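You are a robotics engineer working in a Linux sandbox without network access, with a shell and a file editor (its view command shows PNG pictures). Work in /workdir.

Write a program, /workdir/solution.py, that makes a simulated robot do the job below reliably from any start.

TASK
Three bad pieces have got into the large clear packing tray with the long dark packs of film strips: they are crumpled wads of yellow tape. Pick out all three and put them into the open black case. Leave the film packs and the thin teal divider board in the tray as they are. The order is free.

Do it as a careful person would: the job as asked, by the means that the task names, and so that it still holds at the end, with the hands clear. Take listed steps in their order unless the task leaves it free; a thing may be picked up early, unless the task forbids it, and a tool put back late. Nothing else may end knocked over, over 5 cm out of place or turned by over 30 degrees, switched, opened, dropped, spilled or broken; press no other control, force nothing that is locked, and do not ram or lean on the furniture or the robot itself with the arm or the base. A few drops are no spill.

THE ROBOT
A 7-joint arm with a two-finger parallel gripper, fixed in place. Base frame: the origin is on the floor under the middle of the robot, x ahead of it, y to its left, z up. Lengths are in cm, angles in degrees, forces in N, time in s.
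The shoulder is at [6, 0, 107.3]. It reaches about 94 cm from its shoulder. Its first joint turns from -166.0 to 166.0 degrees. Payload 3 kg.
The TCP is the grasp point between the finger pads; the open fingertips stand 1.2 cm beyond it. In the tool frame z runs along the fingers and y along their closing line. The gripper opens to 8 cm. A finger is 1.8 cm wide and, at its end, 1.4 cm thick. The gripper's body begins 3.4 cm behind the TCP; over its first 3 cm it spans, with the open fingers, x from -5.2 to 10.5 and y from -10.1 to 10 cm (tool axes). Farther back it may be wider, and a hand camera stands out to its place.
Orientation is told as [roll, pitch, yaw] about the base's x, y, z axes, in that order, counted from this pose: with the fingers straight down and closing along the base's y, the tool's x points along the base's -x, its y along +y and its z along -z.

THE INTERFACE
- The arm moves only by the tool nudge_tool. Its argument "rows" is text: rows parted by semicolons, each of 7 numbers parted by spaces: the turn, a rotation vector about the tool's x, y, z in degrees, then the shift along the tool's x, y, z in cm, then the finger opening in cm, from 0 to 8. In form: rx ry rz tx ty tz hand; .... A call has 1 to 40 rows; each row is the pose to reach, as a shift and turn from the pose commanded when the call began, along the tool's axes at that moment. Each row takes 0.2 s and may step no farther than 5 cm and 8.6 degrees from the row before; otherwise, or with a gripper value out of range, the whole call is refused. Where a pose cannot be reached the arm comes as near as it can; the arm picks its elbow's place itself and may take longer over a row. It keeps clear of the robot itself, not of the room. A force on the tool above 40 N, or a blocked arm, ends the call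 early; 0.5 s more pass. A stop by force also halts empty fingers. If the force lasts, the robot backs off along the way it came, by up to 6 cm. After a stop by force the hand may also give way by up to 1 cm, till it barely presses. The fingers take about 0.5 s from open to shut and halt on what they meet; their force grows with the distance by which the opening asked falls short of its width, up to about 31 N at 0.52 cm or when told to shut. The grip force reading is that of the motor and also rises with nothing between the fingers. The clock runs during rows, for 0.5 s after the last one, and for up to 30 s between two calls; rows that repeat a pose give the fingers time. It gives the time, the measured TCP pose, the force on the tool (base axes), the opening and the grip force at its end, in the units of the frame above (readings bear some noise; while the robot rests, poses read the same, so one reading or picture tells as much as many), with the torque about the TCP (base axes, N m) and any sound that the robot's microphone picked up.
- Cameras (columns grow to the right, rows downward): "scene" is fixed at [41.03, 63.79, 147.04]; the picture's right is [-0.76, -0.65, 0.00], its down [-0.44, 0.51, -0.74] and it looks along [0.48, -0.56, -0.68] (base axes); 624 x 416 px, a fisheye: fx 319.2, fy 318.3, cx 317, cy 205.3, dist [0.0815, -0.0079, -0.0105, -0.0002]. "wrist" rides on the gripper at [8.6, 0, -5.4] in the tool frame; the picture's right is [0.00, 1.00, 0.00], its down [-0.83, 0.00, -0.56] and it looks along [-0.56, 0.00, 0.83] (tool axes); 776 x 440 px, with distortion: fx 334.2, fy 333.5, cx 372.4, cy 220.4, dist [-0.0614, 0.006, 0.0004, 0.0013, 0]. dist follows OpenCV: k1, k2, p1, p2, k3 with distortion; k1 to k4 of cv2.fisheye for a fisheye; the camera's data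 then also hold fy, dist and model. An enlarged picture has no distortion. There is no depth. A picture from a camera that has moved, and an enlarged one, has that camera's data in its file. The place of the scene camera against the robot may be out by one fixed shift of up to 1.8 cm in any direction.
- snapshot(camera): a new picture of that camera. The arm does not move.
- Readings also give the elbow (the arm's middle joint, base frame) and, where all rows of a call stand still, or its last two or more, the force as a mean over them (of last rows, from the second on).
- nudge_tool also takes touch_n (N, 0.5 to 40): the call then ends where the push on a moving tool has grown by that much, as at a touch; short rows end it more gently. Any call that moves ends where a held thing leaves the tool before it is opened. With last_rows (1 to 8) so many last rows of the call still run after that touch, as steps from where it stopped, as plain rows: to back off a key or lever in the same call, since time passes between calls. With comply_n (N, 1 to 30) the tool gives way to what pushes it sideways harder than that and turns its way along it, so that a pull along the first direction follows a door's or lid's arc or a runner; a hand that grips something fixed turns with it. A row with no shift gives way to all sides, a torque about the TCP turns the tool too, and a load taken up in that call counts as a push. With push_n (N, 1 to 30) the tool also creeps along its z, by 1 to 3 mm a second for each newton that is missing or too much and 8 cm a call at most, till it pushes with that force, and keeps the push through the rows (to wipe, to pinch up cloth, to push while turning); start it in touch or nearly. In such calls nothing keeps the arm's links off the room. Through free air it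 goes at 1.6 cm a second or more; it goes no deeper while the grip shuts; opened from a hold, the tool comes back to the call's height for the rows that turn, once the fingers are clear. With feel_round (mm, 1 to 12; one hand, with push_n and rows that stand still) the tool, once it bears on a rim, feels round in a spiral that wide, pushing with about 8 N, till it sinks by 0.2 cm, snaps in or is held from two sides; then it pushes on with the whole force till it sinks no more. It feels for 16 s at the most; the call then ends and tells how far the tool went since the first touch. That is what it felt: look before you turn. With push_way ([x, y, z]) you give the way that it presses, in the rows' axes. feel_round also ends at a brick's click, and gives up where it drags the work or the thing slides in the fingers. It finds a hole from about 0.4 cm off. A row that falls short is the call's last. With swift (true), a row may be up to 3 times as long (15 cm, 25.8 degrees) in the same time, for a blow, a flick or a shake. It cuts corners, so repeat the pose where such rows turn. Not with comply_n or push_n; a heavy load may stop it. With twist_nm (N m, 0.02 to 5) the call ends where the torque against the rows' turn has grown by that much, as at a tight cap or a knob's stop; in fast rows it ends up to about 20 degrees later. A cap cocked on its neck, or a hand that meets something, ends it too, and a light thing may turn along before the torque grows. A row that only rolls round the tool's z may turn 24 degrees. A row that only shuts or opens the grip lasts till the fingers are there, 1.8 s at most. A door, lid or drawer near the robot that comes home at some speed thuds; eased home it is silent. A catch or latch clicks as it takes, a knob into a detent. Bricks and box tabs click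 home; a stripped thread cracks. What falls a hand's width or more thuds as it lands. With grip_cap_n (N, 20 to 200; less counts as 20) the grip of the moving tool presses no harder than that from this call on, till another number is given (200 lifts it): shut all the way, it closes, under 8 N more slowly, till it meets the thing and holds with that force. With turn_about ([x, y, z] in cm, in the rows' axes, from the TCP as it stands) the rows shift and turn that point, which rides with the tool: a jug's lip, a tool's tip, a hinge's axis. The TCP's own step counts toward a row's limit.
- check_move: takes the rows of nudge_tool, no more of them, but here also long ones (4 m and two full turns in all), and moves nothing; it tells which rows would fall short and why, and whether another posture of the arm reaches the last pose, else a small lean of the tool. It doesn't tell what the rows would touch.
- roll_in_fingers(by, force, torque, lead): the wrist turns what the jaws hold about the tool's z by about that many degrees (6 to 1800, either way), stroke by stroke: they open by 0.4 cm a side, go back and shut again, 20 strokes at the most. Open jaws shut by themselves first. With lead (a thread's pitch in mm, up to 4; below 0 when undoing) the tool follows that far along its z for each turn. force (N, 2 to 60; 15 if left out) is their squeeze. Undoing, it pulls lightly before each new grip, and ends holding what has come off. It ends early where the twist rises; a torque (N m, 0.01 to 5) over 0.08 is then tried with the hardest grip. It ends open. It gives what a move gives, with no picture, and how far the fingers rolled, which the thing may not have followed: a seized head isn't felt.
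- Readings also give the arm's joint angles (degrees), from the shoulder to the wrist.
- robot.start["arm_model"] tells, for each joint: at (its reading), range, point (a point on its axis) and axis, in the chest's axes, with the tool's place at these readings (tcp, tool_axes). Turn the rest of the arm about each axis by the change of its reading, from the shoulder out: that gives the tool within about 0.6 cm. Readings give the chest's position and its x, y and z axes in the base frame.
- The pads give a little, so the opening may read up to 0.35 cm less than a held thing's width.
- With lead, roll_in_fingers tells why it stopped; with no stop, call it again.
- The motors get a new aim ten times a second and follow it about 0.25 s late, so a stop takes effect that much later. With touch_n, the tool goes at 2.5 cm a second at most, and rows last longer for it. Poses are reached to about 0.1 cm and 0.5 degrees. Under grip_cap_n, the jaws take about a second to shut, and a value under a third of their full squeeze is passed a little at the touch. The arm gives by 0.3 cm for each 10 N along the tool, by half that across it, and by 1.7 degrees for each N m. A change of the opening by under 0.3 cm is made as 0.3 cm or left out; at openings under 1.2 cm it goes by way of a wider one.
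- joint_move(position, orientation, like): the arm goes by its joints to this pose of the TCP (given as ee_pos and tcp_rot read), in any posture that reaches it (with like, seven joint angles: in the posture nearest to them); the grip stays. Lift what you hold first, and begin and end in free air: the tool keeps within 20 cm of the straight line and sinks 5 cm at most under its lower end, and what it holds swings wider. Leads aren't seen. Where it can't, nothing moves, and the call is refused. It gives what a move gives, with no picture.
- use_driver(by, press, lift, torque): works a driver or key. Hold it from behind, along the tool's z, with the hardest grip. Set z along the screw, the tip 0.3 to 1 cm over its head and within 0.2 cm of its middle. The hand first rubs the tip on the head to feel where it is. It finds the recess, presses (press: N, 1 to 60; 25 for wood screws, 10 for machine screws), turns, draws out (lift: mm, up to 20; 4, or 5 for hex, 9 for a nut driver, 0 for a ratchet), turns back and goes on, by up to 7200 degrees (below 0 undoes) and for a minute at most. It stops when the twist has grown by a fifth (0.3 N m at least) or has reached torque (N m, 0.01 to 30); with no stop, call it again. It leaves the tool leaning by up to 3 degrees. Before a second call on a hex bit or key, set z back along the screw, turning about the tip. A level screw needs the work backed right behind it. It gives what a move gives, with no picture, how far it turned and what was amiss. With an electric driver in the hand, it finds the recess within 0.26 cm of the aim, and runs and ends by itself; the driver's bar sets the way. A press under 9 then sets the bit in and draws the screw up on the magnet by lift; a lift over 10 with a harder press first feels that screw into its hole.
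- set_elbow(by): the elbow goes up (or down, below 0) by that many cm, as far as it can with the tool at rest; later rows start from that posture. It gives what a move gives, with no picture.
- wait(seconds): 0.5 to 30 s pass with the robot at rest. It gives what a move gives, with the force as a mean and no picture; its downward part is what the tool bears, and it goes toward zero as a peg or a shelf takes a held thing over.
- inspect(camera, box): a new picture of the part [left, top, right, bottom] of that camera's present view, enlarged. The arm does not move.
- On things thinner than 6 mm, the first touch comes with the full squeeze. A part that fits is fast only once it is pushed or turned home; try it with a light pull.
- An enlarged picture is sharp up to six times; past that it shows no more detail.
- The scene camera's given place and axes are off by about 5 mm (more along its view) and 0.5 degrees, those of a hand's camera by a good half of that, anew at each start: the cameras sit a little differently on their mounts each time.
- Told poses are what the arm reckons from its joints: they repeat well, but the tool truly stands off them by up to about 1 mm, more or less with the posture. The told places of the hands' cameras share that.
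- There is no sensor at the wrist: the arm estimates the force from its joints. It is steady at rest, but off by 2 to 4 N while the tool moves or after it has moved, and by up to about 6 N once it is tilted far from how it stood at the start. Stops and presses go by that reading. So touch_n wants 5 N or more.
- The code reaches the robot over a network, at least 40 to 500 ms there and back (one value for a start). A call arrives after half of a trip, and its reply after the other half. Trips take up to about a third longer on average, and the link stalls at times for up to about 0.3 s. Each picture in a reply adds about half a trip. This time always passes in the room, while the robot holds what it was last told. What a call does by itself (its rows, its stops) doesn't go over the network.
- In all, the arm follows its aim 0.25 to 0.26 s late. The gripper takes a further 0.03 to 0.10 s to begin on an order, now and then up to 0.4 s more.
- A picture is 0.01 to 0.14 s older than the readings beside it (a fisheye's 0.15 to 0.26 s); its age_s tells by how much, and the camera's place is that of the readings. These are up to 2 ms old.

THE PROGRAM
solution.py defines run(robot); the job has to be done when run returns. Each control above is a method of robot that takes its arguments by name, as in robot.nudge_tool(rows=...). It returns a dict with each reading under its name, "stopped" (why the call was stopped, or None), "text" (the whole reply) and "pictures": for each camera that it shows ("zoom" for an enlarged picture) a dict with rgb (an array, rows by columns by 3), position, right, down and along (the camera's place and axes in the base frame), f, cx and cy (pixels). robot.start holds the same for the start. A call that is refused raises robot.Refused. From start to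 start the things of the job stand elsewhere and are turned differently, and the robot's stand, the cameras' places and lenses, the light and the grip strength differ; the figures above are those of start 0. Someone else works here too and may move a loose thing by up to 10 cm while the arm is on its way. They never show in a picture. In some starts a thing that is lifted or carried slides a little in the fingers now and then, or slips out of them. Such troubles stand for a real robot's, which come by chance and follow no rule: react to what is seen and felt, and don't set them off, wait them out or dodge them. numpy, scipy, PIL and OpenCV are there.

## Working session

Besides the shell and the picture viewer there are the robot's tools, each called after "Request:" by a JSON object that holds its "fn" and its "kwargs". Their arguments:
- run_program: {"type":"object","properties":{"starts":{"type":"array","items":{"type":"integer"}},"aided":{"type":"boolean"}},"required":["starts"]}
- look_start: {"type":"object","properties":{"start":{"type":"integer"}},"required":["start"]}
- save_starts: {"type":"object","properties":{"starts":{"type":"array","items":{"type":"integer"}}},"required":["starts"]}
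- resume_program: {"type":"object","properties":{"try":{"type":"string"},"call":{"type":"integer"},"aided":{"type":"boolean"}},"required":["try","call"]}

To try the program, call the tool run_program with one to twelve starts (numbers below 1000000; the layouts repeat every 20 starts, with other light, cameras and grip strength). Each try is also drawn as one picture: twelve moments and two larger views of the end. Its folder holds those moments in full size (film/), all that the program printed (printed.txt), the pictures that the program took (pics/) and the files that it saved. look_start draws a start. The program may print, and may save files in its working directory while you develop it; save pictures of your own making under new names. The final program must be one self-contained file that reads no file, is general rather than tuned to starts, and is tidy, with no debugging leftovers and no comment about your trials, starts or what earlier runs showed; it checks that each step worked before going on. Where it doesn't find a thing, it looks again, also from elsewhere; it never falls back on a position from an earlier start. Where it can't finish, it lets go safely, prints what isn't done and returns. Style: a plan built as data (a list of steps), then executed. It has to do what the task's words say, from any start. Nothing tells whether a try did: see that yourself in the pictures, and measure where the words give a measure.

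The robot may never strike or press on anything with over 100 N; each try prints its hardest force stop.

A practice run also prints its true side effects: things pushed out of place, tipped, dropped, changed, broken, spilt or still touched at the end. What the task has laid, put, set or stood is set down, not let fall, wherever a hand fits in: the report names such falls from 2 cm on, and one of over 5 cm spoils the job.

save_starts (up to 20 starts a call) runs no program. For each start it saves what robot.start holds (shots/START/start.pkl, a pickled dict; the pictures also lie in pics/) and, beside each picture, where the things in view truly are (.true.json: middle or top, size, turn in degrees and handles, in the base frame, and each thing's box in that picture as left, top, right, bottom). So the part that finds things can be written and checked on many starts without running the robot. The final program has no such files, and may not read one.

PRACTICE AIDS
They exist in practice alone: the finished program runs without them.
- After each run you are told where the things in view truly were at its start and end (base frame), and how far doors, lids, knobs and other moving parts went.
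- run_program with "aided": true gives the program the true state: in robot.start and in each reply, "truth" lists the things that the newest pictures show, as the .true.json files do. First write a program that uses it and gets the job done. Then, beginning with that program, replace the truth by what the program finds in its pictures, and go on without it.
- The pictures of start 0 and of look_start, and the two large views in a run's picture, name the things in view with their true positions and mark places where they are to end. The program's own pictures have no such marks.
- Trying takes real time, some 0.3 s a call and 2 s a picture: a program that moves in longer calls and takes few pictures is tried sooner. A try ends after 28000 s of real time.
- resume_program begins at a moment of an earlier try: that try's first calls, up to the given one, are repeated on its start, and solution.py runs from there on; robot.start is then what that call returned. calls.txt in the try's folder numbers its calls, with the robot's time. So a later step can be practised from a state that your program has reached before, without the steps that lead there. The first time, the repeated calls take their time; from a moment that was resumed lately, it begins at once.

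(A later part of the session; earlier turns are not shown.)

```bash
        self.rise()
        if not self.arm.holding:
            self.arm.hand = opening
        self.arm.go(at_height(target, max(target[2], self.travel_height)))
        if target[2] < self.arm.pose[2] - 0.5:
            self.arm.go(target, pace=1.8)

    def look_down(self, place, z, yaws):
        """A view from straight above a place, in the handiest of the yaws."""
        eye = np.array([place[0], place[1], z + LOOK_HEIGHT])
        options = [(yaw, 0) for yaw in yaws] + [(heading(eye) + turn, 200) for turn in range(-90, 181, 30)]
        poses = [(camera_pose(eye, yaw, LOOK_PITCH), cost) for yaw, cost in options]

        def effort(option):
            pose, cost = option
            return cost + abs(pose[3] - self.arm.pose[3]) + 150 * distance(pose, self.arm.within_reach(pose))

        self.travel(min((option for option in poses if yaw_allowed(option[0][3], option[0])), key=effort)[0])
        return self.arm.view()

    def sweep(self, stations):
        """Views of the table from high up, one for each station."""
        height = self.level + 45 if self.level else self.arm.shoulder[2] + 14
        for turn, radius in stations:
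            bearing = np.clip(self.bearing + turn, -70, 110)
            self.travel(camera_pose(lifted(self.arm.shoulder[:2] + radius * direction(bearing), height), bearing, 16))
            yield self.arm.view()

    # -------- finding things

    def loose_wads(self, view, z):
        return [wad for wad in view.wads(z) if np.linalg.norm(wad.centre[:2]) < 105
                and not (self.case and in_case(self.case, wad.centre))]

    def note_wads(self, view):
        for wad in self.loose_wads(view, self.level):
            if all(distance(wad.centre, known) > 2.8 for known in self.loose):
                self.loose.append(wad.centre)

    def survey(self):
        """Find the wads' height and rough places, and where the case may be."""
        if self.case:
            return
        rays = [self.first_view.lump_ray(lump) for lump in self.first_view.yellow_lumps()]
        if rays:
            self.bearing = float(np.median([heading(eye + 45 * ray) for eye, ray in rays]))
        views = []
        for view in self.sweep(STATIONS):
            views.append(view)
            level = wad_level([self.first_view] + views) if len(views) > 1 else None
            if level is None:
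                continue
            self.level, self.loose = level, []
            for earlier in reversed(views):
                self.note_wads(earlier)
            self.case_places = black_boxes(views, level + 2.5)
            if self.case_places and len(self.loose) >= WADS:
                break
        if not (self.case_places and self.loose):
            raise Setback("the case is not in sight" if self.loose else "no wad is in sight")
        self.bearing = heading(np.mean(self.loose, axis=0))

    def centre_on_case(self, place, rim, yaws):
        """Look down on the case, moving over it till its rim fits; gives the view and the fit."""
        for _ in range(4):
            view = self.look_down(place, rim, yaws)
            outline = case_outline(view, place, rim)
            if outline is None:
                break
            if self.case:
                outline = outline._replace(length=self.case.length, width=self.case.width)
            fit = fit_rim(view, outline, resize=not self.case)
            if fit and distance(fit, place) < 4:
                return view, fit
            place, yaws = outline[:2], (outline.yaw - 90, outline.yaw + 90)
        return None, None

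    def measure_case(self, place):
        """The case's opening and the height of its rim, from two views above it; None on failure."""
        guess = self.level + 6
        _, rough = self.centre_on_case(place, guess, [heading(place) + 135])
        if rough is None:
            return None
        fits, rays = [], []
        for side in (-1, 1):
            eye = rough[:2] + side * rough.length / 4 * direction(rough.yaw)
            view = self.look_down(eye, guess, (rough.yaw - 90, rough.yaw + 90))
            outline = case_outline(view, rough[:2], guess)
            fit = outline and fit_rim(view, outline, resize=True)
            if fit is None:
                return None
            sight = np.array([fit.x, fit.y, guess]) - view.eye
            fits.append(fit)
            rays.append((view.eye, sight / np.linalg.norm(sight)))
        (x, y, rim), gap = meeting_point(*rays)
        if gap > 0.6 or not 2 < rim - self.floor < 14:
            return None
        scale = (view.eye[2] - rim) / (view.eye[2] - guess)
        length, width = scale * np.mean([fit[3:5] for fit in fits], axis=0)
        return Case(x, y, fit.yaw, length, width, rim)

    def locate_case(self):
        """Find the case from above, at its last place first; gives the view."""
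        while self.case is None and self.case_places:
            self.case = self.measure_case(self.case_places.pop(0))
        if self.case is None:
            raise Setback("none of the black things is an open case")
        yaws = (self.case.yaw - 90, self.case.yaw + 90)
        view, fit = self.centre_on_case(self.case[:2], self.case.rim, yaws)
        if fit is None:
            for place in black_boxes(list(self.sweep(STATIONS[:4])), self.level + 2.5):
                view, fit = self.centre_on_case(place, self.case.rim, yaws)
                if fit:
                    break
            else:
                raise Setback("the case is no longer in sight")
        self.case = fit
        return view

    def inspect_case(self):
        """Bring the case's place, the wads in it and their count up to date."""
        view = self.locate_case()
        grid = Grid(self.case, self.case.length / 2 + 1, 0.15, self.case.yaw)
        yellow, = view.sample(lifted(grid.points, self.level), view.yellow & view.clear)
        yellow = grid.opened(ndimage.binary_fill_holes(yellow), 0.4) & in_case(self.case, grid.points, 0.3)
        self.contents = grid.local[yellow]
        unit = np.mean(self.wad_areas) if self.wad_areas else np.inf
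        self.counted = int(round(yellow.sum() * grid.cell ** 2 / (0.92 * unit)))
        self.done = min(self.counted, WADS - len(self.loose) - self.arm.holding)

    # -------- planning

    def case_relief(self):
        """A height map of the case with its walls and contents, widened by the margins."""
        grid = Grid(self.case, self.case.length / 2 + 4, 0.2, self.case.yaw)
        filled = np.zeros(grid.local.shape[:2], bool)
        filled[tuple(np.rint((self.contents.T + grid.half) / grid.cell).astype(int))] = True
        relief = np.where(grid.gap_to(filled) < 0.35, self.floor + WAD_HEIGHT, self.floor)
        wall = in_case(self.case, grid.points, CASE_WALL + WALL_MARGIN) & ~in_case(self.case, grid.points, -WALL_MARGIN)
        return grid, np.where(wall, self.case.rim, relief)

    def plan_grasp(self, view, wad):
        """The grasp across a narrow side of the wad that leaves the fingers and the hand most room."""
        near, things, wall = finger_obstacles(view, wad)
        grid, relief = self.case_relief()
        options = []
        for yaw, pitch in product(range(0, 360, 10), (0, 15, -15, 28, -28)):
            spread = wad.outline @ direction(yaw + 90)
            width = np.ptp(spread)
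            middle = wad.centre[:2] + (spread.max() + spread.min()) / 2 * direction(yaw + 90)
            pose = make_pose(lifted(middle, wad.centre[2] + 0.3), yaw, pitch)
            axes, opening = tool_axes(yaw, pitch, 0), min(width + 2 * FINGER_PLAY, FULL_OPEN)
            if not yaw_allowed(yaw, middle) or self.arm.overreach(pose[:3] - [0, 0, 0.5], axes) > 0:
                continue
            body = pose[:3] + HAND_BODY @ axes.T
            if (grid.read(relief, body[:, :2]) > body[:, 2] - 0.5).any():
                continue
            pads = np.array(list(product((-0.9, 0, 0.9), np.linspace(width / 2 + 0.3, opening / 2 + 1.5, 6))))
            pads = middle + np.vstack([pads, -pads]) @ plane_axes(yaw)
            cost = (width + 0.06 * abs(pitch) + 0.002 * abs(pose[3] - self.arm.pose[3])
                    + 3.0 * max(0.4 - near.read(things, pads).min(), 0)
                    + 1.5 * np.clip(0.2 - near.read(wall, pads).min(), 0, 2)
                    + 3.0 * sum(distance(pose, failed) < 2.5 and abs((yaw - failed[3] + 90) % 180 - 90) < 25
                                for failed in self.failed_grasps))
            options.append((cost, Grasp(pose, opening, width)))
        if not options:
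            raise Setback("the hand cannot get at the wad")
        return min(options, key=lambda option: option[0])[1]

    def plan_spot(self):
        """The pose in the case from which the wad has least far to the floor.

        The hand is longer than the case. Leaning it lets one end dip inside,
        which takes the fingers deeper than they get with the hand upright.
        """
        case, width = self.case, self.arm.opening
        grid, relief = self.case_relief()
        wad = held_wad_points(width)
        hand = np.vstack([HAND_BODY, wad] + [finger_points(width + 2 * FINGER_PLAY, side) for side in (-1, 1)])
        local = np.array(list(product(np.arange(-12, 13) * (case.length / 2 - 3) / 12,
                                      np.arange(-4, 5) * (case.width / 2 - 3.5) / 4)))
        places = case[:2] + local @ plane_axes(case.yaw)
        options = []
        for turn, pitch, roll in product((90, -90, 0, 180, 45, -45, 135, -135),
                                         (0, 8, -8, 16, -16, 26, -26), (0, 8, -8, 14, -14)):
            yaw = case.yaw + turn
            axes = tool_axes(yaw, pitch, roll)
            usable = self.arm.overreach(lifted(places, self.floor + 3), axes) < -0.3
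            if not (yaw_allowed(yaw, case) and usable.any()) or (abs(turn) != 90 and roll):
                continue
            points = hand @ axes.T
            points = points[points[:, 2] < case.rim - self.floor]
            height = (grid.read(relief, places[usable, None] + points[:, :2]) - points[:, 2]).max(axis=1) + 0.2
            fall = height + (wad @ axes.T)[:, 2].min() - self.floor
            cost = (fall + 0.015 * abs(pitch) + 0.01 * abs(roll) - 0.06 * np.abs(local[usable, 1])
                    + 0.001 * abs(unwound(yaw, case) - self.arm.pose[3]))
            k = np.argmin(cost)
            if fall[k] < MAX_FALL:
                options.append((cost[k], Spot(*local[usable][k], height[k], turn, pitch, roll)))
        if not options:
            raise Setback("the hand cannot get low enough in the case")
        return min(options, key=lambda option: option[0])[1]

    def spot_pose(self):
        spot, case = self.spot, self.case
        place = case[:2] + np.array(spot[:2]) @ plane_axes(case.yaw)
        return make_pose(lifted(place, spot.height), case.yaw + spot.turn, spot.pitch, spot.roll)

    # -------- one wad

    def find_wad(self):
        """End with the open fingers just above the next wad, seen there a moment ago."""
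        if not self.loose:
            for view in self.sweep(STATIONS):
                self.note_wads(view)
                if self.loose:
                    break
            else:
                raise Setback("no further wad is in sight")
        self.loose.sort(key=lambda place: distance(place, self.case))
        place = self.loose.pop(0)

        def nearest(view):
            wads = [wad for wad in self.loose_wads(view, place[2]) if distance(wad.centre, place) < 14]
            return min(wads, key=lambda wad: distance(wad.centre, place), default=None)

        for _ in range(5):
            above = self.look_down(place, self.level, [self.arm.pose[3]])
            wad = nearest(above)
            if wad is None:
                raise Setback("the wad is not where it was seen")
            moved, place = distance(wad.centre, place), wad.centre
            self.loose = [other for other in self.loose if distance(other, place) > 2.8]
            if moved > 3:
                continue
            self.grasp = self.plan_grasp(above, wad)
            self.travel(at_height(self.grasp.pose, place[2] + 7), self.grasp.opening)
            again = nearest(self.arm.view())
            if again is None:
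                continue
            point, gap = meeting_point(wad.ray, again.ray)
            if gap < 0.9 and abs(point[2] - place[2]) < 1.0:
                self.grasp.pose[:3] += point - place
                self.wad_areas.append(wad.area)
                return
            place = point if gap < 0.9 and abs(point[2] - self.level) < 3.5 else again.centre
        raise Setback("the wad's place stays uncertain")

    def pick_up(self):
        """Feel for what the wad lies on, grip it just above that, and lift it."""
        arm, (pose, opening, width) = self.arm, self.grasp
        self.failed_grasps.append(pose)
        bottom = pose[2] - 0.3 - WAD_HEIGHT / 2 + FINGERTIP
        arm.go(at_height(pose, bottom + 4.5), pace=1.2)
        touched = arm.feel_down(at_height(pose, bottom - 1.8), bottom + 0.9)
        if not touched or arm.pose[2] > bottom + 0.9:
            raise Setback("the fingers did not get down beside the wad")
        self.picked_at = at_height(pose, arm.pose[2] + 0.3)
        arm.go(self.picked_at)
        arm.grip(0.0)
        if not (1.5 < arm.opening < width + 0.8 and arm.sees_wad_in_fingers()):
            arm.grip(opening)
            raise Setback("the fingers did not close on the wad")
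        self.failed_grasps.pop()
        arm.holding = True
        self.rise()

    def carry(self):
        """End above a free spot of the case, with its rim seen in place from there."""
        for _ in range(4):
            self.spot = self.plan_spot()
            self.travel(at_height(self.spot_pose(), self.travel_height))
            fit = fit_rim(self.arm.view(), self.case, resize=False)
            if fit and distance(fit, self.case) < 1.0:
                self.case = fit
                return
            self.inspect_case()
        raise Setback("the case is not where it was seen")

    def set_down(self):
        """Lower the wad as far as the hand goes into the case, let go, and draw back."""
        arm, pose = self.arm, self.spot_pose()
        arm.go(at_height(pose, self.case.rim + 3.2), pace=1.2)
        arm.feel_down(pose, pose[2] + 0.8)
        if arm.pose[2] > pose[2] + 0.8 and arm.pose[2] > self.case.rim - 3:
            raise Setback("the hand met something on its way into the case")
        self.let_go()

    def let_go(self):
        arm = self.arm
        arm.grip(min(arm.opening + 2 * FINGER_PLAY, FULL_OPEN))
        pose = arm.pose
        pose[:3] -= 2.5 * tool_axes(*pose[3:])[:, 2]
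        arm.go(pose, pace=1.0)
        self.rise()

    def check_arrival(self):
        before = self.counted
        self.inspect_case()
        if self.counted <= before:
            raise Setback("the wad is not seen in the case")

    # -------- the end

    def confirm(self):
        """From high up, see that no wad is left outside the case."""
        self.loose = []
        for view in self.sweep(STATIONS[1::-1]):
            self.note_wads(view)
        if self.loose:
            raise Setback("a wad still lies outside the case")

    def give_up(self):
        """Set a held wad back where it came from and take the hand clear."""
        if self.arm.holding:
            self.travel(at_height(self.picked_at, self.picked_at[2] + 5))
            self.arm.feel_down(self.picked_at, self.picked_at[2] + 1)
            self.let_go()
        self.rise()


def build_plan():
    """The steps in order; each is passed over once `until` wads are in the case."""
    plan = [Step("survey the table", Job.survey, np.inf, True),
            Step("look into the case", Job.inspect_case, np.inf, False)]
    for n in range(1, WADS + 1):
        plan += [Step(f"find wad {n}", Job.find_wad, n, True),
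                 Step(f"pick up wad {n}", Job.pick_up, n, True),
                 Step(f"carry wad {n} to the case", Job.carry, n, False),
                 Step(f"set wad {n} down in the case", Job.set_down, n, False),
                 Step(f"see wad {n} in the case", Job.check_arrival, n, False)]
    return plan + [Step("see that no wad is left", Job.confirm, np.inf, True)]


def run(robot):
    job, plan = Job(robot), build_plan()
    for _ in range(ROUNDS):
        for step in plan:
            if job.done >= step.until or (step.needs_free_hand and job.arm.holding):
                continue
            try:
                step.action(job)
            except (Setback, robot.Refused) as setback:
                print(f"{step.label}: {setback}")
                break
        else:
            print(f"Done: {WADS} wads are in the case.")
            return
    try:
        job.give_up()
    except (Setback, robot.Refused) as setback:
        print(f"while letting go: {setback}")
    print(f"Not done: {job.counted} of {WADS} wads were seen in the case; could not {step.label}.")
E
cat > dev/offline.py <<'E'
import sys,time; sys.path.insert(0,'/workdir/dev')
from data import *
import main as M
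from scipy.spatial.transform import Rotation as Rot
np.set_printoptions(linewidth=200,precision=2,suppress=True)
def mkview(f,opening=8.0,holding=False):
    c=load(f)
    camT=np.array([[0,1,0],[-.827,0,-.562],[-.562,0,.827]])
    R=Rot.from_matrix(A(c).T@camT).as_matrix()
    y,p,r=Rot.from_matrix(R@M.FINGERS_DOWN).as_euler('ZYX',degrees=True)
    return M.View(c,M.make_pose(c['position']-R@M.CAMERA_MOUNT,y,p,r),opening,holding)
if __name__=='__main__':
  D=data()
  for s in sorted(D):
    V=[mkview(f,3.8 if t[0]=='h' else 8, t[0]=='h') for t,f,tr in D[s]]
    tr=D[s][1][2]; W=np.array([x['centre'] for x in tr if x['name'][0]=='w'])
    lv=M.wad_level(V[:3]); fp=0; n=[]
    for v in V:
        ws=v.wads(lv); n.append(len(ws)); fp+=sum(np.linalg.norm(W-w.centre,axis=1).min()>2 for w in ws)
    T=lambda i:[x for x in D[s][i][2] if x['name'][0]=='s'][0]
    bb=M.black_boxes(V[1:3],lv+2.5)
    print(s,'lv %.2f'%lv,n,'fp',fp,'boxes',[(b-T(1)['centre'][:2]).round(1).tolist() for b in bb])
    fits=[];rays=[]
    for i in (6,7):
        o=M.case_outline(V[i],T(i)['centre'][:2],lv+6); f=M.fit_rim(V[i],o,True); fits.append(f)
        d=np.array([f.x,f.y,f.rim])-V[i].eye; rays.append((V[i].eye,d/np.linalg.norm(d)))
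    P,g=M.meeting_point(*rays); sc=(V[7].eye[2]-P[2])/(V[7].eye[2]-lv-6)
    L,Wd=sc*np.mean([f[3:5] for f in fits],axis=0)
    case=M.Case(P[0],P[1],f.yaw,L,Wd,P[2]); out=[]
    for i in (8,9,10):
        h=M.fit_rim(V[i],case,False)
        out.append(None if h is None else (((np.array(h[:2])-T(i)['centre'][:2])@M.plane_axes(45).T).round(1).tolist(),M.rim_contrast(V[i],[h])[0][0].round(2).tolist()))
    print('   ',(P-[*T(6)['centre'][:2],82.1]),'%.2f %.2f yaw %.1f'%(L,Wd,f.yaw%180),M.rim_contrast(V[7],[f])[0][0],out)
E
time python3 dev/offline.py
```

```text
0 lv 76.12 [1, 3, 3, 3, 2, 2, 0, 0, 0, 0, 0] fp 0 boxes [[0.8, 0.1]]
    [ 0.2  -0.3   0.15] 18.06 13.09 yaw 45.0 [0.51 0.42 0.55 0.35] [([0.3, -0.4], [0.21, 0.6, 0.0, 0.39]), None, ([0.5, 0.2], [0.54, 0.6, 0.57, 0.0])]
1 lv 76.46 [3, 3, 3, 3, 2, 2, 0, 0, 0, 0, 0] fp 0 boxes [[1.5, -0.6]]
    [0.03 0.05 0.83] 18.13 13.14 yaw 46.0 [0.51 0.41 0.58 0.35] [([0.1, -0.4], [0.58, 0.54, 0.0, 0.31]), ([0.1, 0.7], [0.51, 0.54, 0.0, 0.19]), ([0.0, 0.3], [0.6, 0.6, 0.56, 0.0])]
2 lv 75.89 [2, 3, 3, 3, 2, 2, 0, 0, 0, 0, 0] fp 0 boxes [[1.1, -0.1]]
    [-0.01  0.24  0.81] 17.15 12.60 yaw 44.6 [0.5  0.43 0.54 0.36] [([0.4, -0.5], [0.29, 0.57, 0.0, 0.41]), None, ([0.3, 0.9], [0.6, 0.25, 0.59, 0.0])]
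3 lv 75.78 [3, 3, 3, 3, 2, 2, 0, 0, 0, 0, 0] fp 0 boxes [[0.9, 0.2], [-61.2, 44.5]]
    [0.15 0.02 0.47] 17.67 12.87 yaw 45.0 [0.5  0.45 0.57 0.37] [([0.4, -0.4], [0.18, 0.55, 0.0, 0.41]), None, ([0.2, 0.9], [0.6, 0.25, 0.6, 0.0])]
4 lv 75.98 [3, 3, 3, 3, 2, 2, 0, 0, 0, 0, 0] fp 0 boxes [[2.0, -0.2]]
    [0.05 0.34 0.55] 17.96 13.05 yaw 45.0 [0.5  0.43 0.55 0.37] [None, None, None]
6 lv 75.33 [3, 3, 3, 3, 2, 2, 0, 0, 0, 0, 0] fp 0 boxes [[2.4, -0.5]]
    [0.23 0.46 0.58] 17.20 12.66 yaw 44.7 [0.48 0.42 0.52 0.32] [None, None, None]
7 lv 76.14 [3, 3, 3, 3, 2, 2, 0, 0, 0, 0, 0] fp 0 boxes [[0.9, 0.2]]
    [-0.05  0.1   0.46] 18.11 13.06 yaw 45.1 [0.48 0.41 0.55 0.34] [None, None, None]
8 lv 76.61 [2, 3, 3, 3, 1, 2, 0, 0, 0, 0, 0] fp 0 boxes [[1.0, -0.4]]
    [0.31 0.   1.23] 17.57 12.76 yaw 45.0 [0.53 0.45 0.59 0.37] [None, None, None]
9 lv 75.85 [3, 3, 3, 3, 2, 2, 0, 0, 0, 0, 0] fp 0 boxes [[1.4, -0.4]]
    [-0.13  0.26  0.52] 17.64 12.84 yaw 45.0 [0.5  0.46 0.55 0.35] [([0.1, -0.1], [0.6, 0.57, 0.0, 0.41]), ([-0.1, -0.1], [0.56, 0.6, 0.0, 0.31]), ([0.1, 0.3], [0.6, 0.6, 0.59, 0.0])]
10 lv 75.67 [3, 3, 3, 3, 2, 2, 0, 0, 0, 0, 0] fp 0 boxes [[1.7, -0.1]]
    [ 0.25 -0.09  0.38] 17.63 12.85 yaw 45.3 [0.5  0.44 0.54 0.37] [None, ([-0.4, -0.5], [0.6, 0.17, 0.0, 0.37]), ([0.4, 0.5], [0.56, 0.42, 0.58, 0.0])]
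13 lv 75.92 [3, 3, 3, 3, 2, 2, 0, 0, 0, 0, 0] fp 0 boxes [[1.5, -0.1]]
    [-0.    0.18  1.21] 16.95 12.51 yaw 44.7 [0.5  0.45 0.57 0.35] [None, None, ([0.5, 0.9], [0.6, 0.25, 0.6, 0.0])]
16 lv 76.16 [2, 3, 3, 3, 2, 2, 0, 0, 0, 0, 0] fp 0 boxes [[0.9, -0.4]]
    [ 0.27 -0.03  0.31] 18.06 13.05 yaw 45.0 [0.51 0.44 0.58 0.35] [([0.3, -0.4], [0.58, 0.59, 0.0, 0.4]), ([0.3, -0.4], [0.35, 0.58, 0.0, 0.39]), ([0.2, 0.4], [0.6, 0.6, 0.6, 0.0])]
real	0m16.792s
user	0m14.416s
sys	0m0.605s
```

```bash
cd /workdir && cat dev/main.py
```

```text
"""Move the three wads of yellow tape from the packing tray into the black case.

Everything is found with the wrist camera. Lengths are in cm, angles in degrees.
A pose is [x, y, z, yaw, pitch, roll] of the TCP in the base frame; a positive
pitch leans the fingers toward the camera's side of the hand.
"""
from collections import namedtuple
from itertools import combinations, product

import cv2
import numpy as np
from scipy import ndimage
from scipy.spatial.transform import Rotation

WADS = 3
ROUNDS = 14                 # how often the plan is taken up again after a setback

# The robot
FINGERS_DOWN = np.diag([-1.0, 1.0, -1.0])
CAMERA_MOUNT = np.array([8.6, 0.0, -5.4])
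WRIST_BACK, WRIST_ASIDE = 20.7, 8.8     # the wrist's centre, seen from the TCP
ARM_LENGTH = 71.2           # shoulder to wrist, a little short of full stretch
YAW_RANGE = (-95, 185)      # tool yaw against the arm's heading that the last joint allows
FULL_OPEN = 8.0
FINGERTIP = 1.2
HAND_BOXES = [              # x, y and z spans in the tool frame
    ((-1.9, 1.9), (-10.1, 10.1), (-6.2, -3.4)),     # body
    ((-3.0, 3.0), (-10.4, 10.4), (-9.0, -6.2)),     # body, farther back
    ((-5.2, -2.6), (-2.6, 2.6), (-9.0, -4.5)),      # housing opposite the camera
    ((7.6, 10.6), (-2.0, 2.0), (-9.0, -5.0)),       # camera
]
MAX_ROWS = 40
TRAVEL_PACE, FEEL_PACE, TURN_PACE = 2.6, 0.3, 6.0   # per row
TOUCH_N = 6.0

# The work
WAD_SPAN = (2.4, 7.5)       # what a wad may measure, seen from above
WAD_HEIGHT = 2.6
CASE_SPAN = (9.0, 32.0)     # what the case's opening may measure
CASE_WALL = 0.4
TRAY_WALL = 2.6             # width of the tray's sloping wall, seen from above
FINGER_PLAY = 0.8           # between a wad and each open finger
WALL_MARGIN = 0.7           # between the hand and the case's walls
MAX_FALL = 4.0
LOOK_HEIGHT, LOOK_PITCH = 23.0, 22.0
# Places to survey from: heading against the first sighting, and the camera's radius.
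STATIONS = [(8, 43), (-17, 55), (-42, 46), (35, 46), (-70, 42), (62, 42), (-10, 32), (-100, 40)]

Wad = namedtuple("Wad", "centre outline ray area")
Case = namedtuple("Case", "x y yaw length width rim")       # the rim's inner edge
Grasp = namedtuple("Grasp", "pose opening width")
Spot = namedtuple("Spot", "along across height turn pitch roll")    # in the case's frame
Step = namedtuple("Step", "label action until needs_free_hand")


class Setback(Exception):
    """A step did not work out."""


# ---------------------------------------------------------------- geometry

def heading(point):
    return np.degrees(np.arctan2(point[1], point[0]))


def direction(angle):
    return np.array([np.cos(np.radians(angle)), np.sin(np.radians(angle))])


def plane_axes(angle):
    return np.array([direction(angle), direction(angle + 90)])


def tool_axes(yaw, pitch, roll):
    return Rotation.from_euler("ZYX", [yaw, pitch, roll], degrees=True).as_matrix() @ FINGERS_DOWN


def unwound(yaw, point):
    """The same yaw, counted within the turn that the last joint makes at this point."""
    lowest = heading(point) + np.mean(YAW_RANGE) - 180
    return (yaw - lowest) % 360 + lowest


def yaw_allowed(yaw, point):
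    return YAW_RANGE[0] <= unwound(yaw, point) - heading(point) <= YAW_RANGE[1]


def make_pose(position, yaw, pitch=0.0, roll=0.0):
    return np.array([*position, unwound(yaw, position), pitch, roll], float)


def camera_pose(eye, yaw, pitch):
    """The pose that puts the camera at eye."""
    return make_pose(eye - tool_axes(yaw, pitch, 0) @ CAMERA_MOUNT, yaw, pitch)


def at_height(pose, z):
    return np.array([*pose[:2], z, *pose[3:]])


def lifted(flat, z):
    return np.concatenate([flat, np.full((*np.shape(flat)[:-1], 1), z)], axis=-1)


def distance(a, b):
    return float(np.hypot(a[0] - b[0], a[1] - b[1]))


def meeting_point(ray_a, ray_b):
    """Where two rays (origin, unit direction) come closest, and the gap left there."""
    (a, u), (b, v) = ray_a, ray_b
    s, t = np.linalg.lstsq(np.column_stack([u, -v]), b - a, rcond=None)[0]
    return (a + s * u + b + t * v) / 2, np.linalg.norm(a + s * u - b - t * v)


def box_skin(spans, spacing=0.8):
    """Points on a box's sides and on the face that looks along the fingers."""
    ticks = [np.linspace(low, high, int(np.ceil((high - low) / spacing)) + 1) for low, high in spans]
    points = np.array(list(product(*ticks)))
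    return points[np.isin(points[:, 0], spans[0]) | np.isin(points[:, 1], spans[1])
                  | (points[:, 2] == spans[2][1])]


HAND_BODY = np.vstack([box_skin(spans) for spans in HAND_BOXES])


def finger_points(opening, side, grow=0.0):
    """Points round one finger, in the tool frame."""
    sections = [(FINGERTIP + grow, 1.1), (0.0, 1.4), (-1.7, 2.0), (-3.4, 2.6)]
    return np.array([(x, side * (opening / 2 + y), z) for z, thick in sections
                     for x in (-0.9 - grow, 0.0, 0.9 + grow) for y in (-grow, thick + grow)])


def held_wad_points(width):
    """Points on the lower half of a wad between the fingers, in the tool frame."""
    around, below = np.meshgrid(np.radians(np.arange(0, 360, 30)), np.radians([0, 30, 60, 90]))
    ball = np.stack([np.cos(around) * np.cos(below), np.sin(around) * np.cos(below), np.sin(below)], -1)
    return ball.reshape(-1, 3) * [2.6, width / 2, WAD_HEIGHT / 2] + [0, 0, 0.3]


class Grid:
    """A level square raster about a centre, its rows and columns turned by yaw."""

    def __init__(self, centre, half, cell, yaw=0.0):
        self.centre, self.half, self.cell, self.axes = np.array(centre[:2]), half, cell, plane_axes(yaw)
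        ticks = np.arange(-half, half + cell / 2, cell)
        self.local = np.stack(np.meshgrid(ticks, ticks, indexing="ij"), -1)
        self.points = self.centre + self.local @ self.axes

    def read(self, raster, points):
        index = np.rint(((points - self.centre) @ self.axes.T + self.half) / self.cell).astype(int)
        index = np.clip(index, 0, len(raster) - 1)
        return raster[index[..., 0], index[..., 1]]

    def gap_to(self, mask):
        return ndimage.distance_transform_edt(~mask) * self.cell if mask.any() else np.full(mask.shape, 99.0)

    def opened(self, mask, radius):
        """The mask without its parts that are thinner than a disc of this radius."""
        return self.gap_to(self.gap_to(~mask) > radius) <= radius

    def patches(self, mask):
        labels, count = ndimage.label(mask)
        return [labels == k for k in range(1, count + 1)]


# ---------------------------------------------------------------- pictures

class View:
    """A picture of the wrist camera, with its geometry and its colour classes."""

    def __init__(self, picture, pose, opening, holding=False):
        self.eye = np.array(picture["position"], float)
        self.axes = np.array([picture["right"], picture["down"], picture["along"]], float)
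        self.lens = np.array([[picture["f"], 0, picture["cx"]],
                              [0, picture.get("fy", picture["f"]), picture["cy"]], [0, 0, 1]], float)
        self.dist = np.array(picture.get("dist", np.zeros(5)), float)
        rgb = picture["rgb"].astype(np.float32)
        sharp, soft = cv2.GaussianBlur(rgb, (0, 0), 0.9), cv2.GaussianBlur(rgb, (0, 0), 2.2)

        hue, saturation, value = cv2.split(cv2.cvtColor(sharp / 255, cv2.COLOR_RGB2HSV))
        self.yellow = (hue > 39) & (hue < 72) & (saturation > 0.33) & (value > 0.16)
        self.brown = (hue > 18) & (hue <= 39) & (saturation > 0.3)
        self.saturation = saturation
        self.grey = sharp.mean(axis=2)
        # The table, the floor and the cardboard are all greener than the case and the tray.
        logs = np.log(soft + 4)
        self.tinted = logs[..., 1] - (logs[..., 0] + logs[..., 2]) / 2 > 0.02
        self.black = ~self.tinted & (soft.mean(axis=2) < 68)

        parts = [finger_points(opening, side, grow=0.6) for side in (-1, 1)]
        if holding:
            parts.append(np.array(list(product((-3.3, 3.3), (-opening / 2, opening / 2), (-1.5, 1.7)))))
        hidden = np.zeros(self.grey.shape, np.uint8)
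        for part in parts:
            pixels = self.project(pose[:3] + part @ tool_axes(*pose[3:]).T)
            cv2.fillConvexPoly(hidden, cv2.convexHull(np.rint(pixels).astype(np.int32)), 1)
        self.clear = np.pad(hidden[2:-2, 2:-2] == 0, 2)

    def project(self, points):
        local = (points - self.eye) @ self.axes.T
        x, y = (local[..., k] / np.maximum(local[..., 2], 1e-3) for k in (0, 1))
        k1, k2, p1, p2, k3 = self.dist
        r2 = np.minimum(x * x + y * y, 4.0)
        radial = 1 + r2 * (k1 + r2 * (k2 + r2 * k3))
        bent = np.stack([x * (radial + 2 * p1 * y + 2 * p2 * x) + p2 * r2,
                         y * (radial + 2 * p1 * y + 2 * p2 * x) + p1 * r2], -1)
        pixels = bent * np.diag(self.lens)[:2] + self.lens[:2, 2]
        return np.where((local[..., 2:] > 0.5) & (r2[..., None] < 4.0), pixels, -1000.0)

    def rays(self, pixels):
        flat = cv2.undistortPoints(np.array(pixels, float).reshape(-1, 1, 2), self.lens, self.dist)
        rays = lifted(flat.reshape(-1, 2), 1.0) @ self.axes
        return rays / np.linalg.norm(rays, axis=1, keepdims=True)

    def on_level(self, rays, z):
        return self.eye + rays * ((z - self.eye[2]) / np.minimum(rays[..., 2:], -0.05))

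    def sample(self, points, *layers):
        """The layers' values where these points appear; zero outside the picture."""
        pixels = self.project(points)
        return [ndimage.map_coordinates(layer, [pixels[..., 1], pixels[..., 0]],
                                        order=0 if layer.dtype == bool else 1) for layer in layers]

    def yellow_lumps(self):
        """Rays round each whole, strongly yellow lump; the tape on cardboard is left out."""
        lumps = []
        labels, _ = ndimage.label(ndimage.binary_opening(self.yellow, np.ones((3, 3))))
        for k, box in enumerate(ndimage.find_objects(labels), 1):
            box = tuple(slice(max(s.start - 8, 0), s.stop + 8) for s in box)
            blob = ndimage.binary_fill_holes(labels[box] == k)
            fringe = ndimage.binary_dilation(blob, iterations=2)
            around = ndimage.binary_dilation(fringe, iterations=5) & ~fringe
            if (blob.sum() < 80 or not self.clear[box][fringe].all() or self.brown[box][around].mean() > 0.4
                    or np.percentile(self.saturation[box][blob], 75) < 0.47):
                continue
            for lump in split_at_necks(blob):
                rows, columns = np.nonzero(lump)
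                hull = cv2.convexHull(np.column_stack([columns + box[1].start, rows + box[0].start]))
                lumps.append(self.rays(hull))
        return lumps

    def wad(self, lump, z):
        """The lump as a wad lying at height z, or None if it has not a wad's size and shape."""
        outline = self.on_level(lump, z)[:, :2].astype(np.float32)
        narrow, wide = sorted(cv2.minAreaRect(outline)[1])
        if not (WAD_SPAN[0] < narrow and wide < WAD_SPAN[1] and wide < 2 * narrow):
            return None
        moments = cv2.moments(outline)
        centre = np.array([moments["m10"] / moments["m00"], moments["m01"] / moments["m00"], z])
        ray = (self.eye, (centre - self.eye) / np.linalg.norm(centre - self.eye))
        return Wad(centre, outline - centre[:2], ray, moments["m00"])

    def wads(self, z):
        found = [self.wad(lump, z) for lump in self.yellow_lumps()]
        return [wad for wad in found if wad is not None]

    def lump_ray(self, lump):
        middle = (lump.min(axis=0) + lump.max(axis=0)) / 2
        return self.eye, middle / np.linalg.norm(middle)


def split_at_necks(blob):
    """Part a blob into the round lumps that touch in it."""
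    depth = ndimage.distance_transform_edt(blob)
    cores, count = ndimage.label(depth > 0.68 * depth.max(), np.ones((3, 3)))
    nearest = cores[tuple(ndimage.distance_transform_edt(cores == 0, return_indices=True)[1])]
    return [blob & (nearest == k) for k in range(1, count + 1)]


def wad_level(views):
    """The height of the wads' middles, from lumps that match between views; None if in doubt."""
    heights = []
    sightings = [(view, lump) for view in views for lump in view.yellow_lumps()]
    for (view_a, a), (view_b, b) in combinations(sightings, 2):
        ray_a, ray_b = view_a.lump_ray(a), view_b.lump_ray(b)
        if view_a is view_b or ray_a[1] @ ray_b[1] > np.cos(np.radians(10)):
            continue
        point, gap = meeting_point(ray_a, ray_b)
        if gap < 1.0 and point[2] < min(view_a.eye[2], view_b.eye[2]) - 12:
            wad_a, wad_b = view_a.wad(a, point[2]), view_b.wad(b, point[2])
            if wad_a and wad_b and 0.6 < wad_a.area / wad_b.area < 1.67:
                heights.append(point[2])
    groups = [[z for z in heights if abs(z - height) < 1.2] for height in heights]
    best = max(groups, key=len, default=[])
    return float(np.median(best)) if len(best) >= 2 else None


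def black_boxes(views, z):
    """Middles of the case-sized patches that are black in every view, the best seen first."""
    grid = Grid((0, 0), 110, 0.5)
    seen, black = np.sum([view.sample(lifted(grid.points, z), view.clear, view.black & view.clear)
                          for view in views], axis=0)
    found = []
    for patch in grid.patches(grid.opened((seen > 0) & (black == seen), 3.0)):
        middle, area = grid.points[patch].mean(axis=0), patch.sum() * grid.cell ** 2
        if CASE_SPAN[0] ** 2 < area < CASE_SPAN[1] ** 2 and 32 < np.linalg.norm(middle) < 105:
            found.append((seen[patch].mean() * min(area, 200), middle))
    return [middle for _, middle in sorted(found, key=lambda entry: -entry[0])]


def case_outline(view, near, rim):
    """The rectangle round the black patch nearest to a place, seen from above; None without one."""
    grid = Grid(near, 28, 0.2)
    black, = view.sample(lifted(grid.points, rim), (view.black | (view.yellow & ~view.brown)) & view.clear)
    solid = grid.opened(ndimage.binary_fill_holes(ndimage.binary_closing(black, iterations=3)), 2.2)
    dark, = view.sample(lifted(grid.points, rim), view.black)
    patches = [grid.points[patch] for patch in grid.patches(solid)
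               if (patch & dark).sum() * grid.cell ** 2 > 25]
    if not patches:
        return None
    points = min(patches, key=lambda p: distance(p.mean(axis=0), near) - np.sqrt(len(p)) * grid.cell)
    (x, y), (a, b), yaw = cv2.minAreaRect(points.astype(np.float32))
    return Case(x, y, yaw if a > b else yaw + 90, max(a, b) - CASE_WALL, min(a, b) - CASE_WALL, rim)


def rim_contrast(view, cases):
    """For each case and side: how much lighter the rim is than the inside, and how much is in view."""
    x, y, yaw, length, width, rim = (column[:, None, None] for column in np.transpose(cases))
    normals = np.array([(1, 0), (-1, 0), (0, 1), (0, -1)], float)[:, None]
    square = normals + np.linspace(-0.8, 0.8, 15)[:, None] * normals[..., ::-1]
    cos, sin = np.cos(np.radians(yaw)), np.sin(np.radians(yaw))
< truncated lines 324-555 >
...ys:
            self.bearing = float(np.median([heading(eye + 45 * ray) for eye, ray in rays]))
        views = []
        for view in self.sweep(STATIONS):
            views.append(view)
            level = wad_level([self.first_view] + views) if len(views) > 1 else None
            if level is None:
                continue
            self.level, self.loose = level, []
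            for earlier in reversed(views):
                self.note_wads(earlier)
            self.case_places = black_boxes(views, level + 2.5)
            if self.case_places and len(self.loose) >= WADS:
                break
        if not (self.case_places and self.loose):
            raise Setback("the case is not in sight" if self.loose else "no wad is in sight")
        self.bearing = heading(np.mean(self.loose, axis=0))

    def centre_on_case(self, place, rim, yaws):
        """Look down on the case, moving over it till its rim fits; gives the view and the fit."""
        for _ in range(4):
            view = self.look_down(place, rim, yaws)
            outline = case_outline(view, place, rim)
            if outline is None:
                break
            if self.case:
                outline = outline._replace(length=self.case.length, width=self.case.width)
            fit = fit_rim(view, outline, resize=not self.case)
            if fit and distance(fit, place) < 4:
                return view, fit
            place, yaws = outline[:2], (outline.yaw - 90, outline.yaw + 90)
        return None, None

    def measure_case(self, place):
        """The case's opening and the height of its rim, from two views above it; None on failure."""
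        guess = self.level + 6
        _, rough = self.centre_on_case(place, guess, [heading(place) + 135])
        if rough is None:
            return None
        fits, rays = [], []
        for side in (-1, 1):
            eye = rough[:2] + side * rough.length / 4 * direction(rough.yaw)
            view = self.look_down(eye, guess, (rough.yaw - 90, rough.yaw + 90))
            outline = case_outline(view, rough[:2], guess)
            fit = outline and fit_rim(view, outline, resize=True)
            if fit is None:
                return None
            sight = np.array([fit.x, fit.y, guess]) - view.eye
            fits.append(fit)
            rays.append((view.eye, sight / np.linalg.norm(sight)))
        (x, y, rim), gap = meeting_point(*rays)
        if gap > 0.6 or not 2 < rim - self.floor < 14:
            return None
        scale = (view.eye[2] - rim) / (view.eye[2] - guess)
        length, width = scale * np.mean([fit[3:5] for fit in fits], axis=0)
        return Case(x, y, fit.yaw, length, width, rim)

    def locate_case(self):
        """Find the case from above, at its last place first; gives the view."""
        while self.case is None and self.case_places:
            self.case = self.measure_case(self.case_places.pop(0))
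        if self.case is None:
            raise Setback("none of the black things is an open case")
        yaws = (self.case.yaw - 90, self.case.yaw + 90)
        view, fit = self.centre_on_case(self.case[:2], self.case.rim, yaws)
        if fit is None:
            for place in black_boxes(list(self.sweep(STATIONS[:4])), self.level + 2.5):
                view, fit = self.centre_on_case(place, self.case.rim, yaws)
                if fit:
                    break
            else:
                raise Setback("the case is no longer in sight")
        self.case = fit
        return view

    def inspect_case(self):
        """Bring the case's place, the wads in it and their count up to date."""
        view = self.locate_case()
        grid = Grid(self.case, self.case.length / 2 + 1, 0.15, self.case.yaw)
        yellow, = view.sample(lifted(grid.points, self.level), view.yellow & view.clear)
        yellow = grid.opened(ndimage.binary_fill_holes(yellow), 0.4) & in_case(self.case, grid.points, 0.3)
        self.contents = grid.local[yellow]
        unit = np.mean(self.wad_areas) if self.wad_areas else np.inf
        self.counted = int(round(yellow.sum() * grid.cell ** 2 / (0.92 * unit)))
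        self.done = min(self.counted, WADS - len(self.loose) - self.arm.holding)

    # -------- planning

    def case_relief(self):
        """A height map of the case with its walls and contents, widened by the margins."""
        grid = Grid(self.case, self.case.length / 2 + 4, 0.2, self.case.yaw)
        filled = np.zeros(grid.local.shape[:2], bool)
        filled[tuple(np.rint((self.contents.T + grid.half) / grid.cell).astype(int))] = True
        relief = np.where(grid.gap_to(filled) < 0.35, self.floor + WAD_HEIGHT, self.floor)
        wall = in_case(self.case, grid.points, CASE_WALL + WALL_MARGIN) & ~in_case(self.case, grid.points, -WALL_MARGIN)
        return grid, np.where(wall, self.case.rim, relief)

    def plan_grasp(self, view, wad):
        """The grasp across a narrow side of the wad that leaves the fingers and the hand most room."""
        near, things, wall = finger_obstacles(view, wad)
        grid, relief = self.case_relief()
        options = []
        for yaw, pitch in product(range(0, 360, 10), (0, 15, -15, 28, -28)):
            spread = wad.outline @ direction(yaw + 90)
            width = np.ptp(spread)
            middle = wad.centre[:2] + (spread.max() + spread.min()) / 2 * direction(yaw + 90)
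            pose = make_pose(lifted(middle, wad.centre[2] + 0.3), yaw, pitch)
            axes, opening = tool_axes(yaw, pitch, 0), min(width + 2 * FINGER_PLAY, FULL_OPEN)
            if not yaw_allowed(yaw, middle) or self.arm.overreach(pose[:3] - [0, 0, 0.5], axes) > 0:
                continue
            body = pose[:3] + HAND_BODY @ axes.T
            if (grid.read(relief, body[:, :2]) > body[:, 2] - 0.5).any():
                continue
            pads = np.array(list(product((-0.9, 0, 0.9), np.linspace(width / 2 + 0.3, opening / 2 + 1.5, 6))))
            pads = middle + np.vstack([pads, -pads]) @ plane_axes(yaw)
            cost = (width + 0.06 * abs(pitch) + 0.002 * abs(pose[3] - self.arm.pose[3])
                    + 3.0 * max(0.4 - near.read(things, pads).min(), 0)
                    + 1.5 * np.clip(0.2 - near.read(wall, pads).min(), 0, 2)
                    + 3.0 * sum(distance(pose, failed) < 2.5 and abs((yaw - failed[3] + 90) % 180 - 90) < 25
                                for failed in self.failed_grasps))
            options.append((cost, Grasp(pose, opening, width)))
        if not options:
            raise Setback("the hand cannot get at the wad")
        return min(options, key=lambda option: option[0])[1]

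    def plan_spot(self):
        """The pose in the case from which the wad has least far to the floor.

        The hand is longer than the case. Leaning it lets one end dip inside,
        which takes the fingers deeper than they get with the hand upright.
        """
        case, width = self.case, self.arm.opening
        grid, relief = self.case_relief()
        wad = held_wad_points(width)
        hand = np.vstack([HAND_BODY, wad] + [finger_points(width + 2 * FINGER_PLAY, side) for side in (-1, 1)])
        local = np.array(list(product(np.arange(-12, 13) * (case.length / 2 - 3) / 12,
                                      np.arange(-4, 5) * (case.width / 2 - 3.5) / 4)))
        places = case[:2] + local @ plane_axes(case.yaw)
        options = []
        for turn, pitch, roll in product((90, -90, 0, 180, 45, -45, 135, -135),
                                         (0, 8, -8, 16, -16, 26, -26), (0, 8, -8, 14, -14)):
            yaw = case.yaw + turn
            axes = tool_axes(yaw, pitch, roll)
            usable = self.arm.overreach(lifted(places, self.floor + 3), axes) < -0.3
            if not (yaw_allowed(yaw, case) and usable.any()) or (abs(turn) != 90 and roll):
                continue
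            points = hand @ axes.T
            points = points[points[:, 2] < case.rim - self.floor]
            height = (grid.read(relief, places[usable, None] + points[:, :2]) - points[:, 2]).max(axis=1) + 0.2
            fall = height + (wad @ axes.T)[:, 2].min() - self.floor
            cost = (fall + 0.015 * abs(pitch) + 0.01 * abs(roll) - 0.06 * np.abs(local[usable, 1])
                    + 0.001 * abs(unwound(yaw, case) - self.arm.pose[3]))
            k = np.argmin(cost)
            if fall[k] < MAX_FALL:
                options.append((cost[k], Spot(*local[usable][k], height[k], turn, pitch, roll)))
        if not options:
            raise Setback("the hand cannot get low enough in the case")
        return min(options, key=lambda option: option[0])[1]

    def spot_pose(self):
        spot, case = self.spot, self.case
        place = case[:2] + np.array(spot[:2]) @ plane_axes(case.yaw)
        return make_pose(lifted(place, spot.height), case.yaw + spot.turn, spot.pitch, spot.roll)

    # -------- one wad

    def find_wad(self):
        """End with the open fingers just above the next wad, seen there a moment ago."""
        if not self.loose:
            for view in self.sweep(STATIONS):
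                self.note_wads(view)
                if self.loose:
                    break
            else:
                raise Setback("no further wad is in sight")
        self.loose.sort(key=lambda place: distance(place, self.case))
        place = self.loose.pop(0)

        def nearest(view):
            wads = [wad for wad in self.loose_wads(view, place[2]) if distance(wad.centre, place) < 14]
            return min(wads, key=lambda wad: distance(wad.centre, place), default=None)

        for _ in range(5):
            above = self.look_down(place, self.level, [self.arm.pose[3]])
            wad = nearest(above)
            if wad is None:
                raise Setback("the wad is not where it was seen")
            moved, place = distance(wad.centre, place), wad.centre
            self.loose = [other for other in self.loose if distance(other, place) > 2.8]
            if moved > 3:
                continue
            self.grasp = self.plan_grasp(above, wad)
            self.travel(at_height(self.grasp.pose, place[2] + 7), self.grasp.opening)
            again = nearest(self.arm.view())
            if again is None:
                continue
            point, gap = meeting_point(wad.ray, again.ray)
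            if gap < 0.9 and abs(point[2] - place[2]) < 1.0:
                self.grasp.pose[:3] += point - place
                self.wad_areas.append(wad.area)
                return
            place = point if gap < 0.9 and abs(point[2] - self.level) < 3.5 else again.centre
        raise Setback("the wad's place stays uncertain")

    def pick_up(self):
        """Feel for what the wad lies on, grip it just above that, and lift it."""
        arm, (pose, opening, width) = self.arm, self.grasp
        self.failed_grasps.append(pose)
        bottom = pose[2] - 0.3 - WAD_HEIGHT / 2 + FINGERTIP
        arm.go(at_height(pose, bottom + 4.5), pace=1.2)
        touched = arm.feel_down(at_height(pose, bottom - 1.8), bottom + 0.9)
        if not touched or arm.pose[2] > bottom + 0.9:
            raise Setback("the fingers did not get down beside the wad")
        self.picked_at = at_height(pose, arm.pose[2] + 0.3)
        arm.go(self.picked_at)
        arm.grip(0.0)
        if not (1.5 < arm.opening < width + 0.8 and arm.sees_wad_in_fingers()):
            arm.grip(opening)
            raise Setback("the fingers did not close on the wad")
        self.failed_grasps.pop()
        arm.holding = True
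        self.rise()

    def carry(self):
        """End above a free spot of the case, with its rim seen in place from there."""
        for _ in range(4):
            self.spot = self.plan_spot()
            self.travel(at_height(self.spot_pose(), self.travel_height))
            fit = fit_rim(self.arm.view(), self.case, resize=False)
            if fit and distance(fit, self.case) < 1.0:
                self.case = fit
                return
            self.inspect_case()
        raise Setback("the case is not where it was seen")

    def set_down(self):
        """Lower the wad as far as the hand goes into the case, let go, and draw back."""
        arm, pose = self.arm, self.spot_pose()
        arm.go(at_height(pose, self.case.rim + 3.2), pace=1.2)
        arm.feel_down(pose, pose[2] + 0.8)
        if arm.pose[2] > pose[2] + 0.8 and arm.pose[2] > self.case.rim - 3:
            raise Setback("the hand met something on its way into the case")
        self.let_go()

    def let_go(self):
        arm = self.arm
        arm.grip(min(arm.opening + 2 * FINGER_PLAY, FULL_OPEN))
        pose = arm.pose
        pose[:3] -= 2.5 * tool_axes(*pose[3:])[:, 2]
        arm.go(pose, pace=1.0)
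        self.rise()

    def check_arrival(self):
        before = self.counted
        self.inspect_case()
        if self.counted <= before:
            raise Setback("the wad is not seen in the case")

    # -------- the end

    def confirm(self):
        """From high up, see that no wad is left outside the case."""
        self.loose = []
        for view in self.sweep(STATIONS[1::-1]):
            self.note_wads(view)
        if self.loose:
            raise Setback("a wad still lies outside the case")

    def give_up(self):
        """Set a held wad back where it came from and take the hand clear."""
        if self.arm.holding:
            self.travel(at_height(self.picked_at, self.picked_at[2] + 5))
            self.arm.feel_down(self.picked_at, self.picked_at[2] + 1)
            self.let_go()
        self.rise()


def build_plan():
    """The steps in order; each is passed over once `until` wads are in the case."""
    plan = [Step("survey the table", Job.survey, np.inf, True),
            Step("look into the case", Job.inspect_case, np.inf, False)]
    for n in range(1, WADS + 1):
        plan += [Step(f"find wad {n}", Job.find_wad, n, True),
                 Step(f"pick up wad {n}", Job.pick_up, n, True),
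                 Step(f"carry wad {n} to the case", Job.carry, n, False),
                 Step(f"set wad {n} down in the case", Job.set_down, n, False),
                 Step(f"see wad {n} in the case", Job.check_arrival, n, False)]
    return plan + [Step("see that no wad is left", Job.confirm, np.inf, True)]


def run(robot):
    job, plan = Job(robot), build_plan()
    for _ in range(ROUNDS):
        for step in plan:
            if job.done >= step.until or (step.needs_free_hand and job.arm.holding):
                continue
            try:
                step.action(job)
            except (Setback, robot.Refused) as setback:
                print(f"{step.label}: {setback}")
                break
        else:
            print(f"Done: {WADS} wads are in the case.")
            return
    try:
        job.give_up()
    except (Setback, robot.Refused) as setback:
        print(f"while letting go: {setback}")
    print(f"Not done: {job.counted} of {WADS} wads were seen in the case; could not {step.label}.")
```

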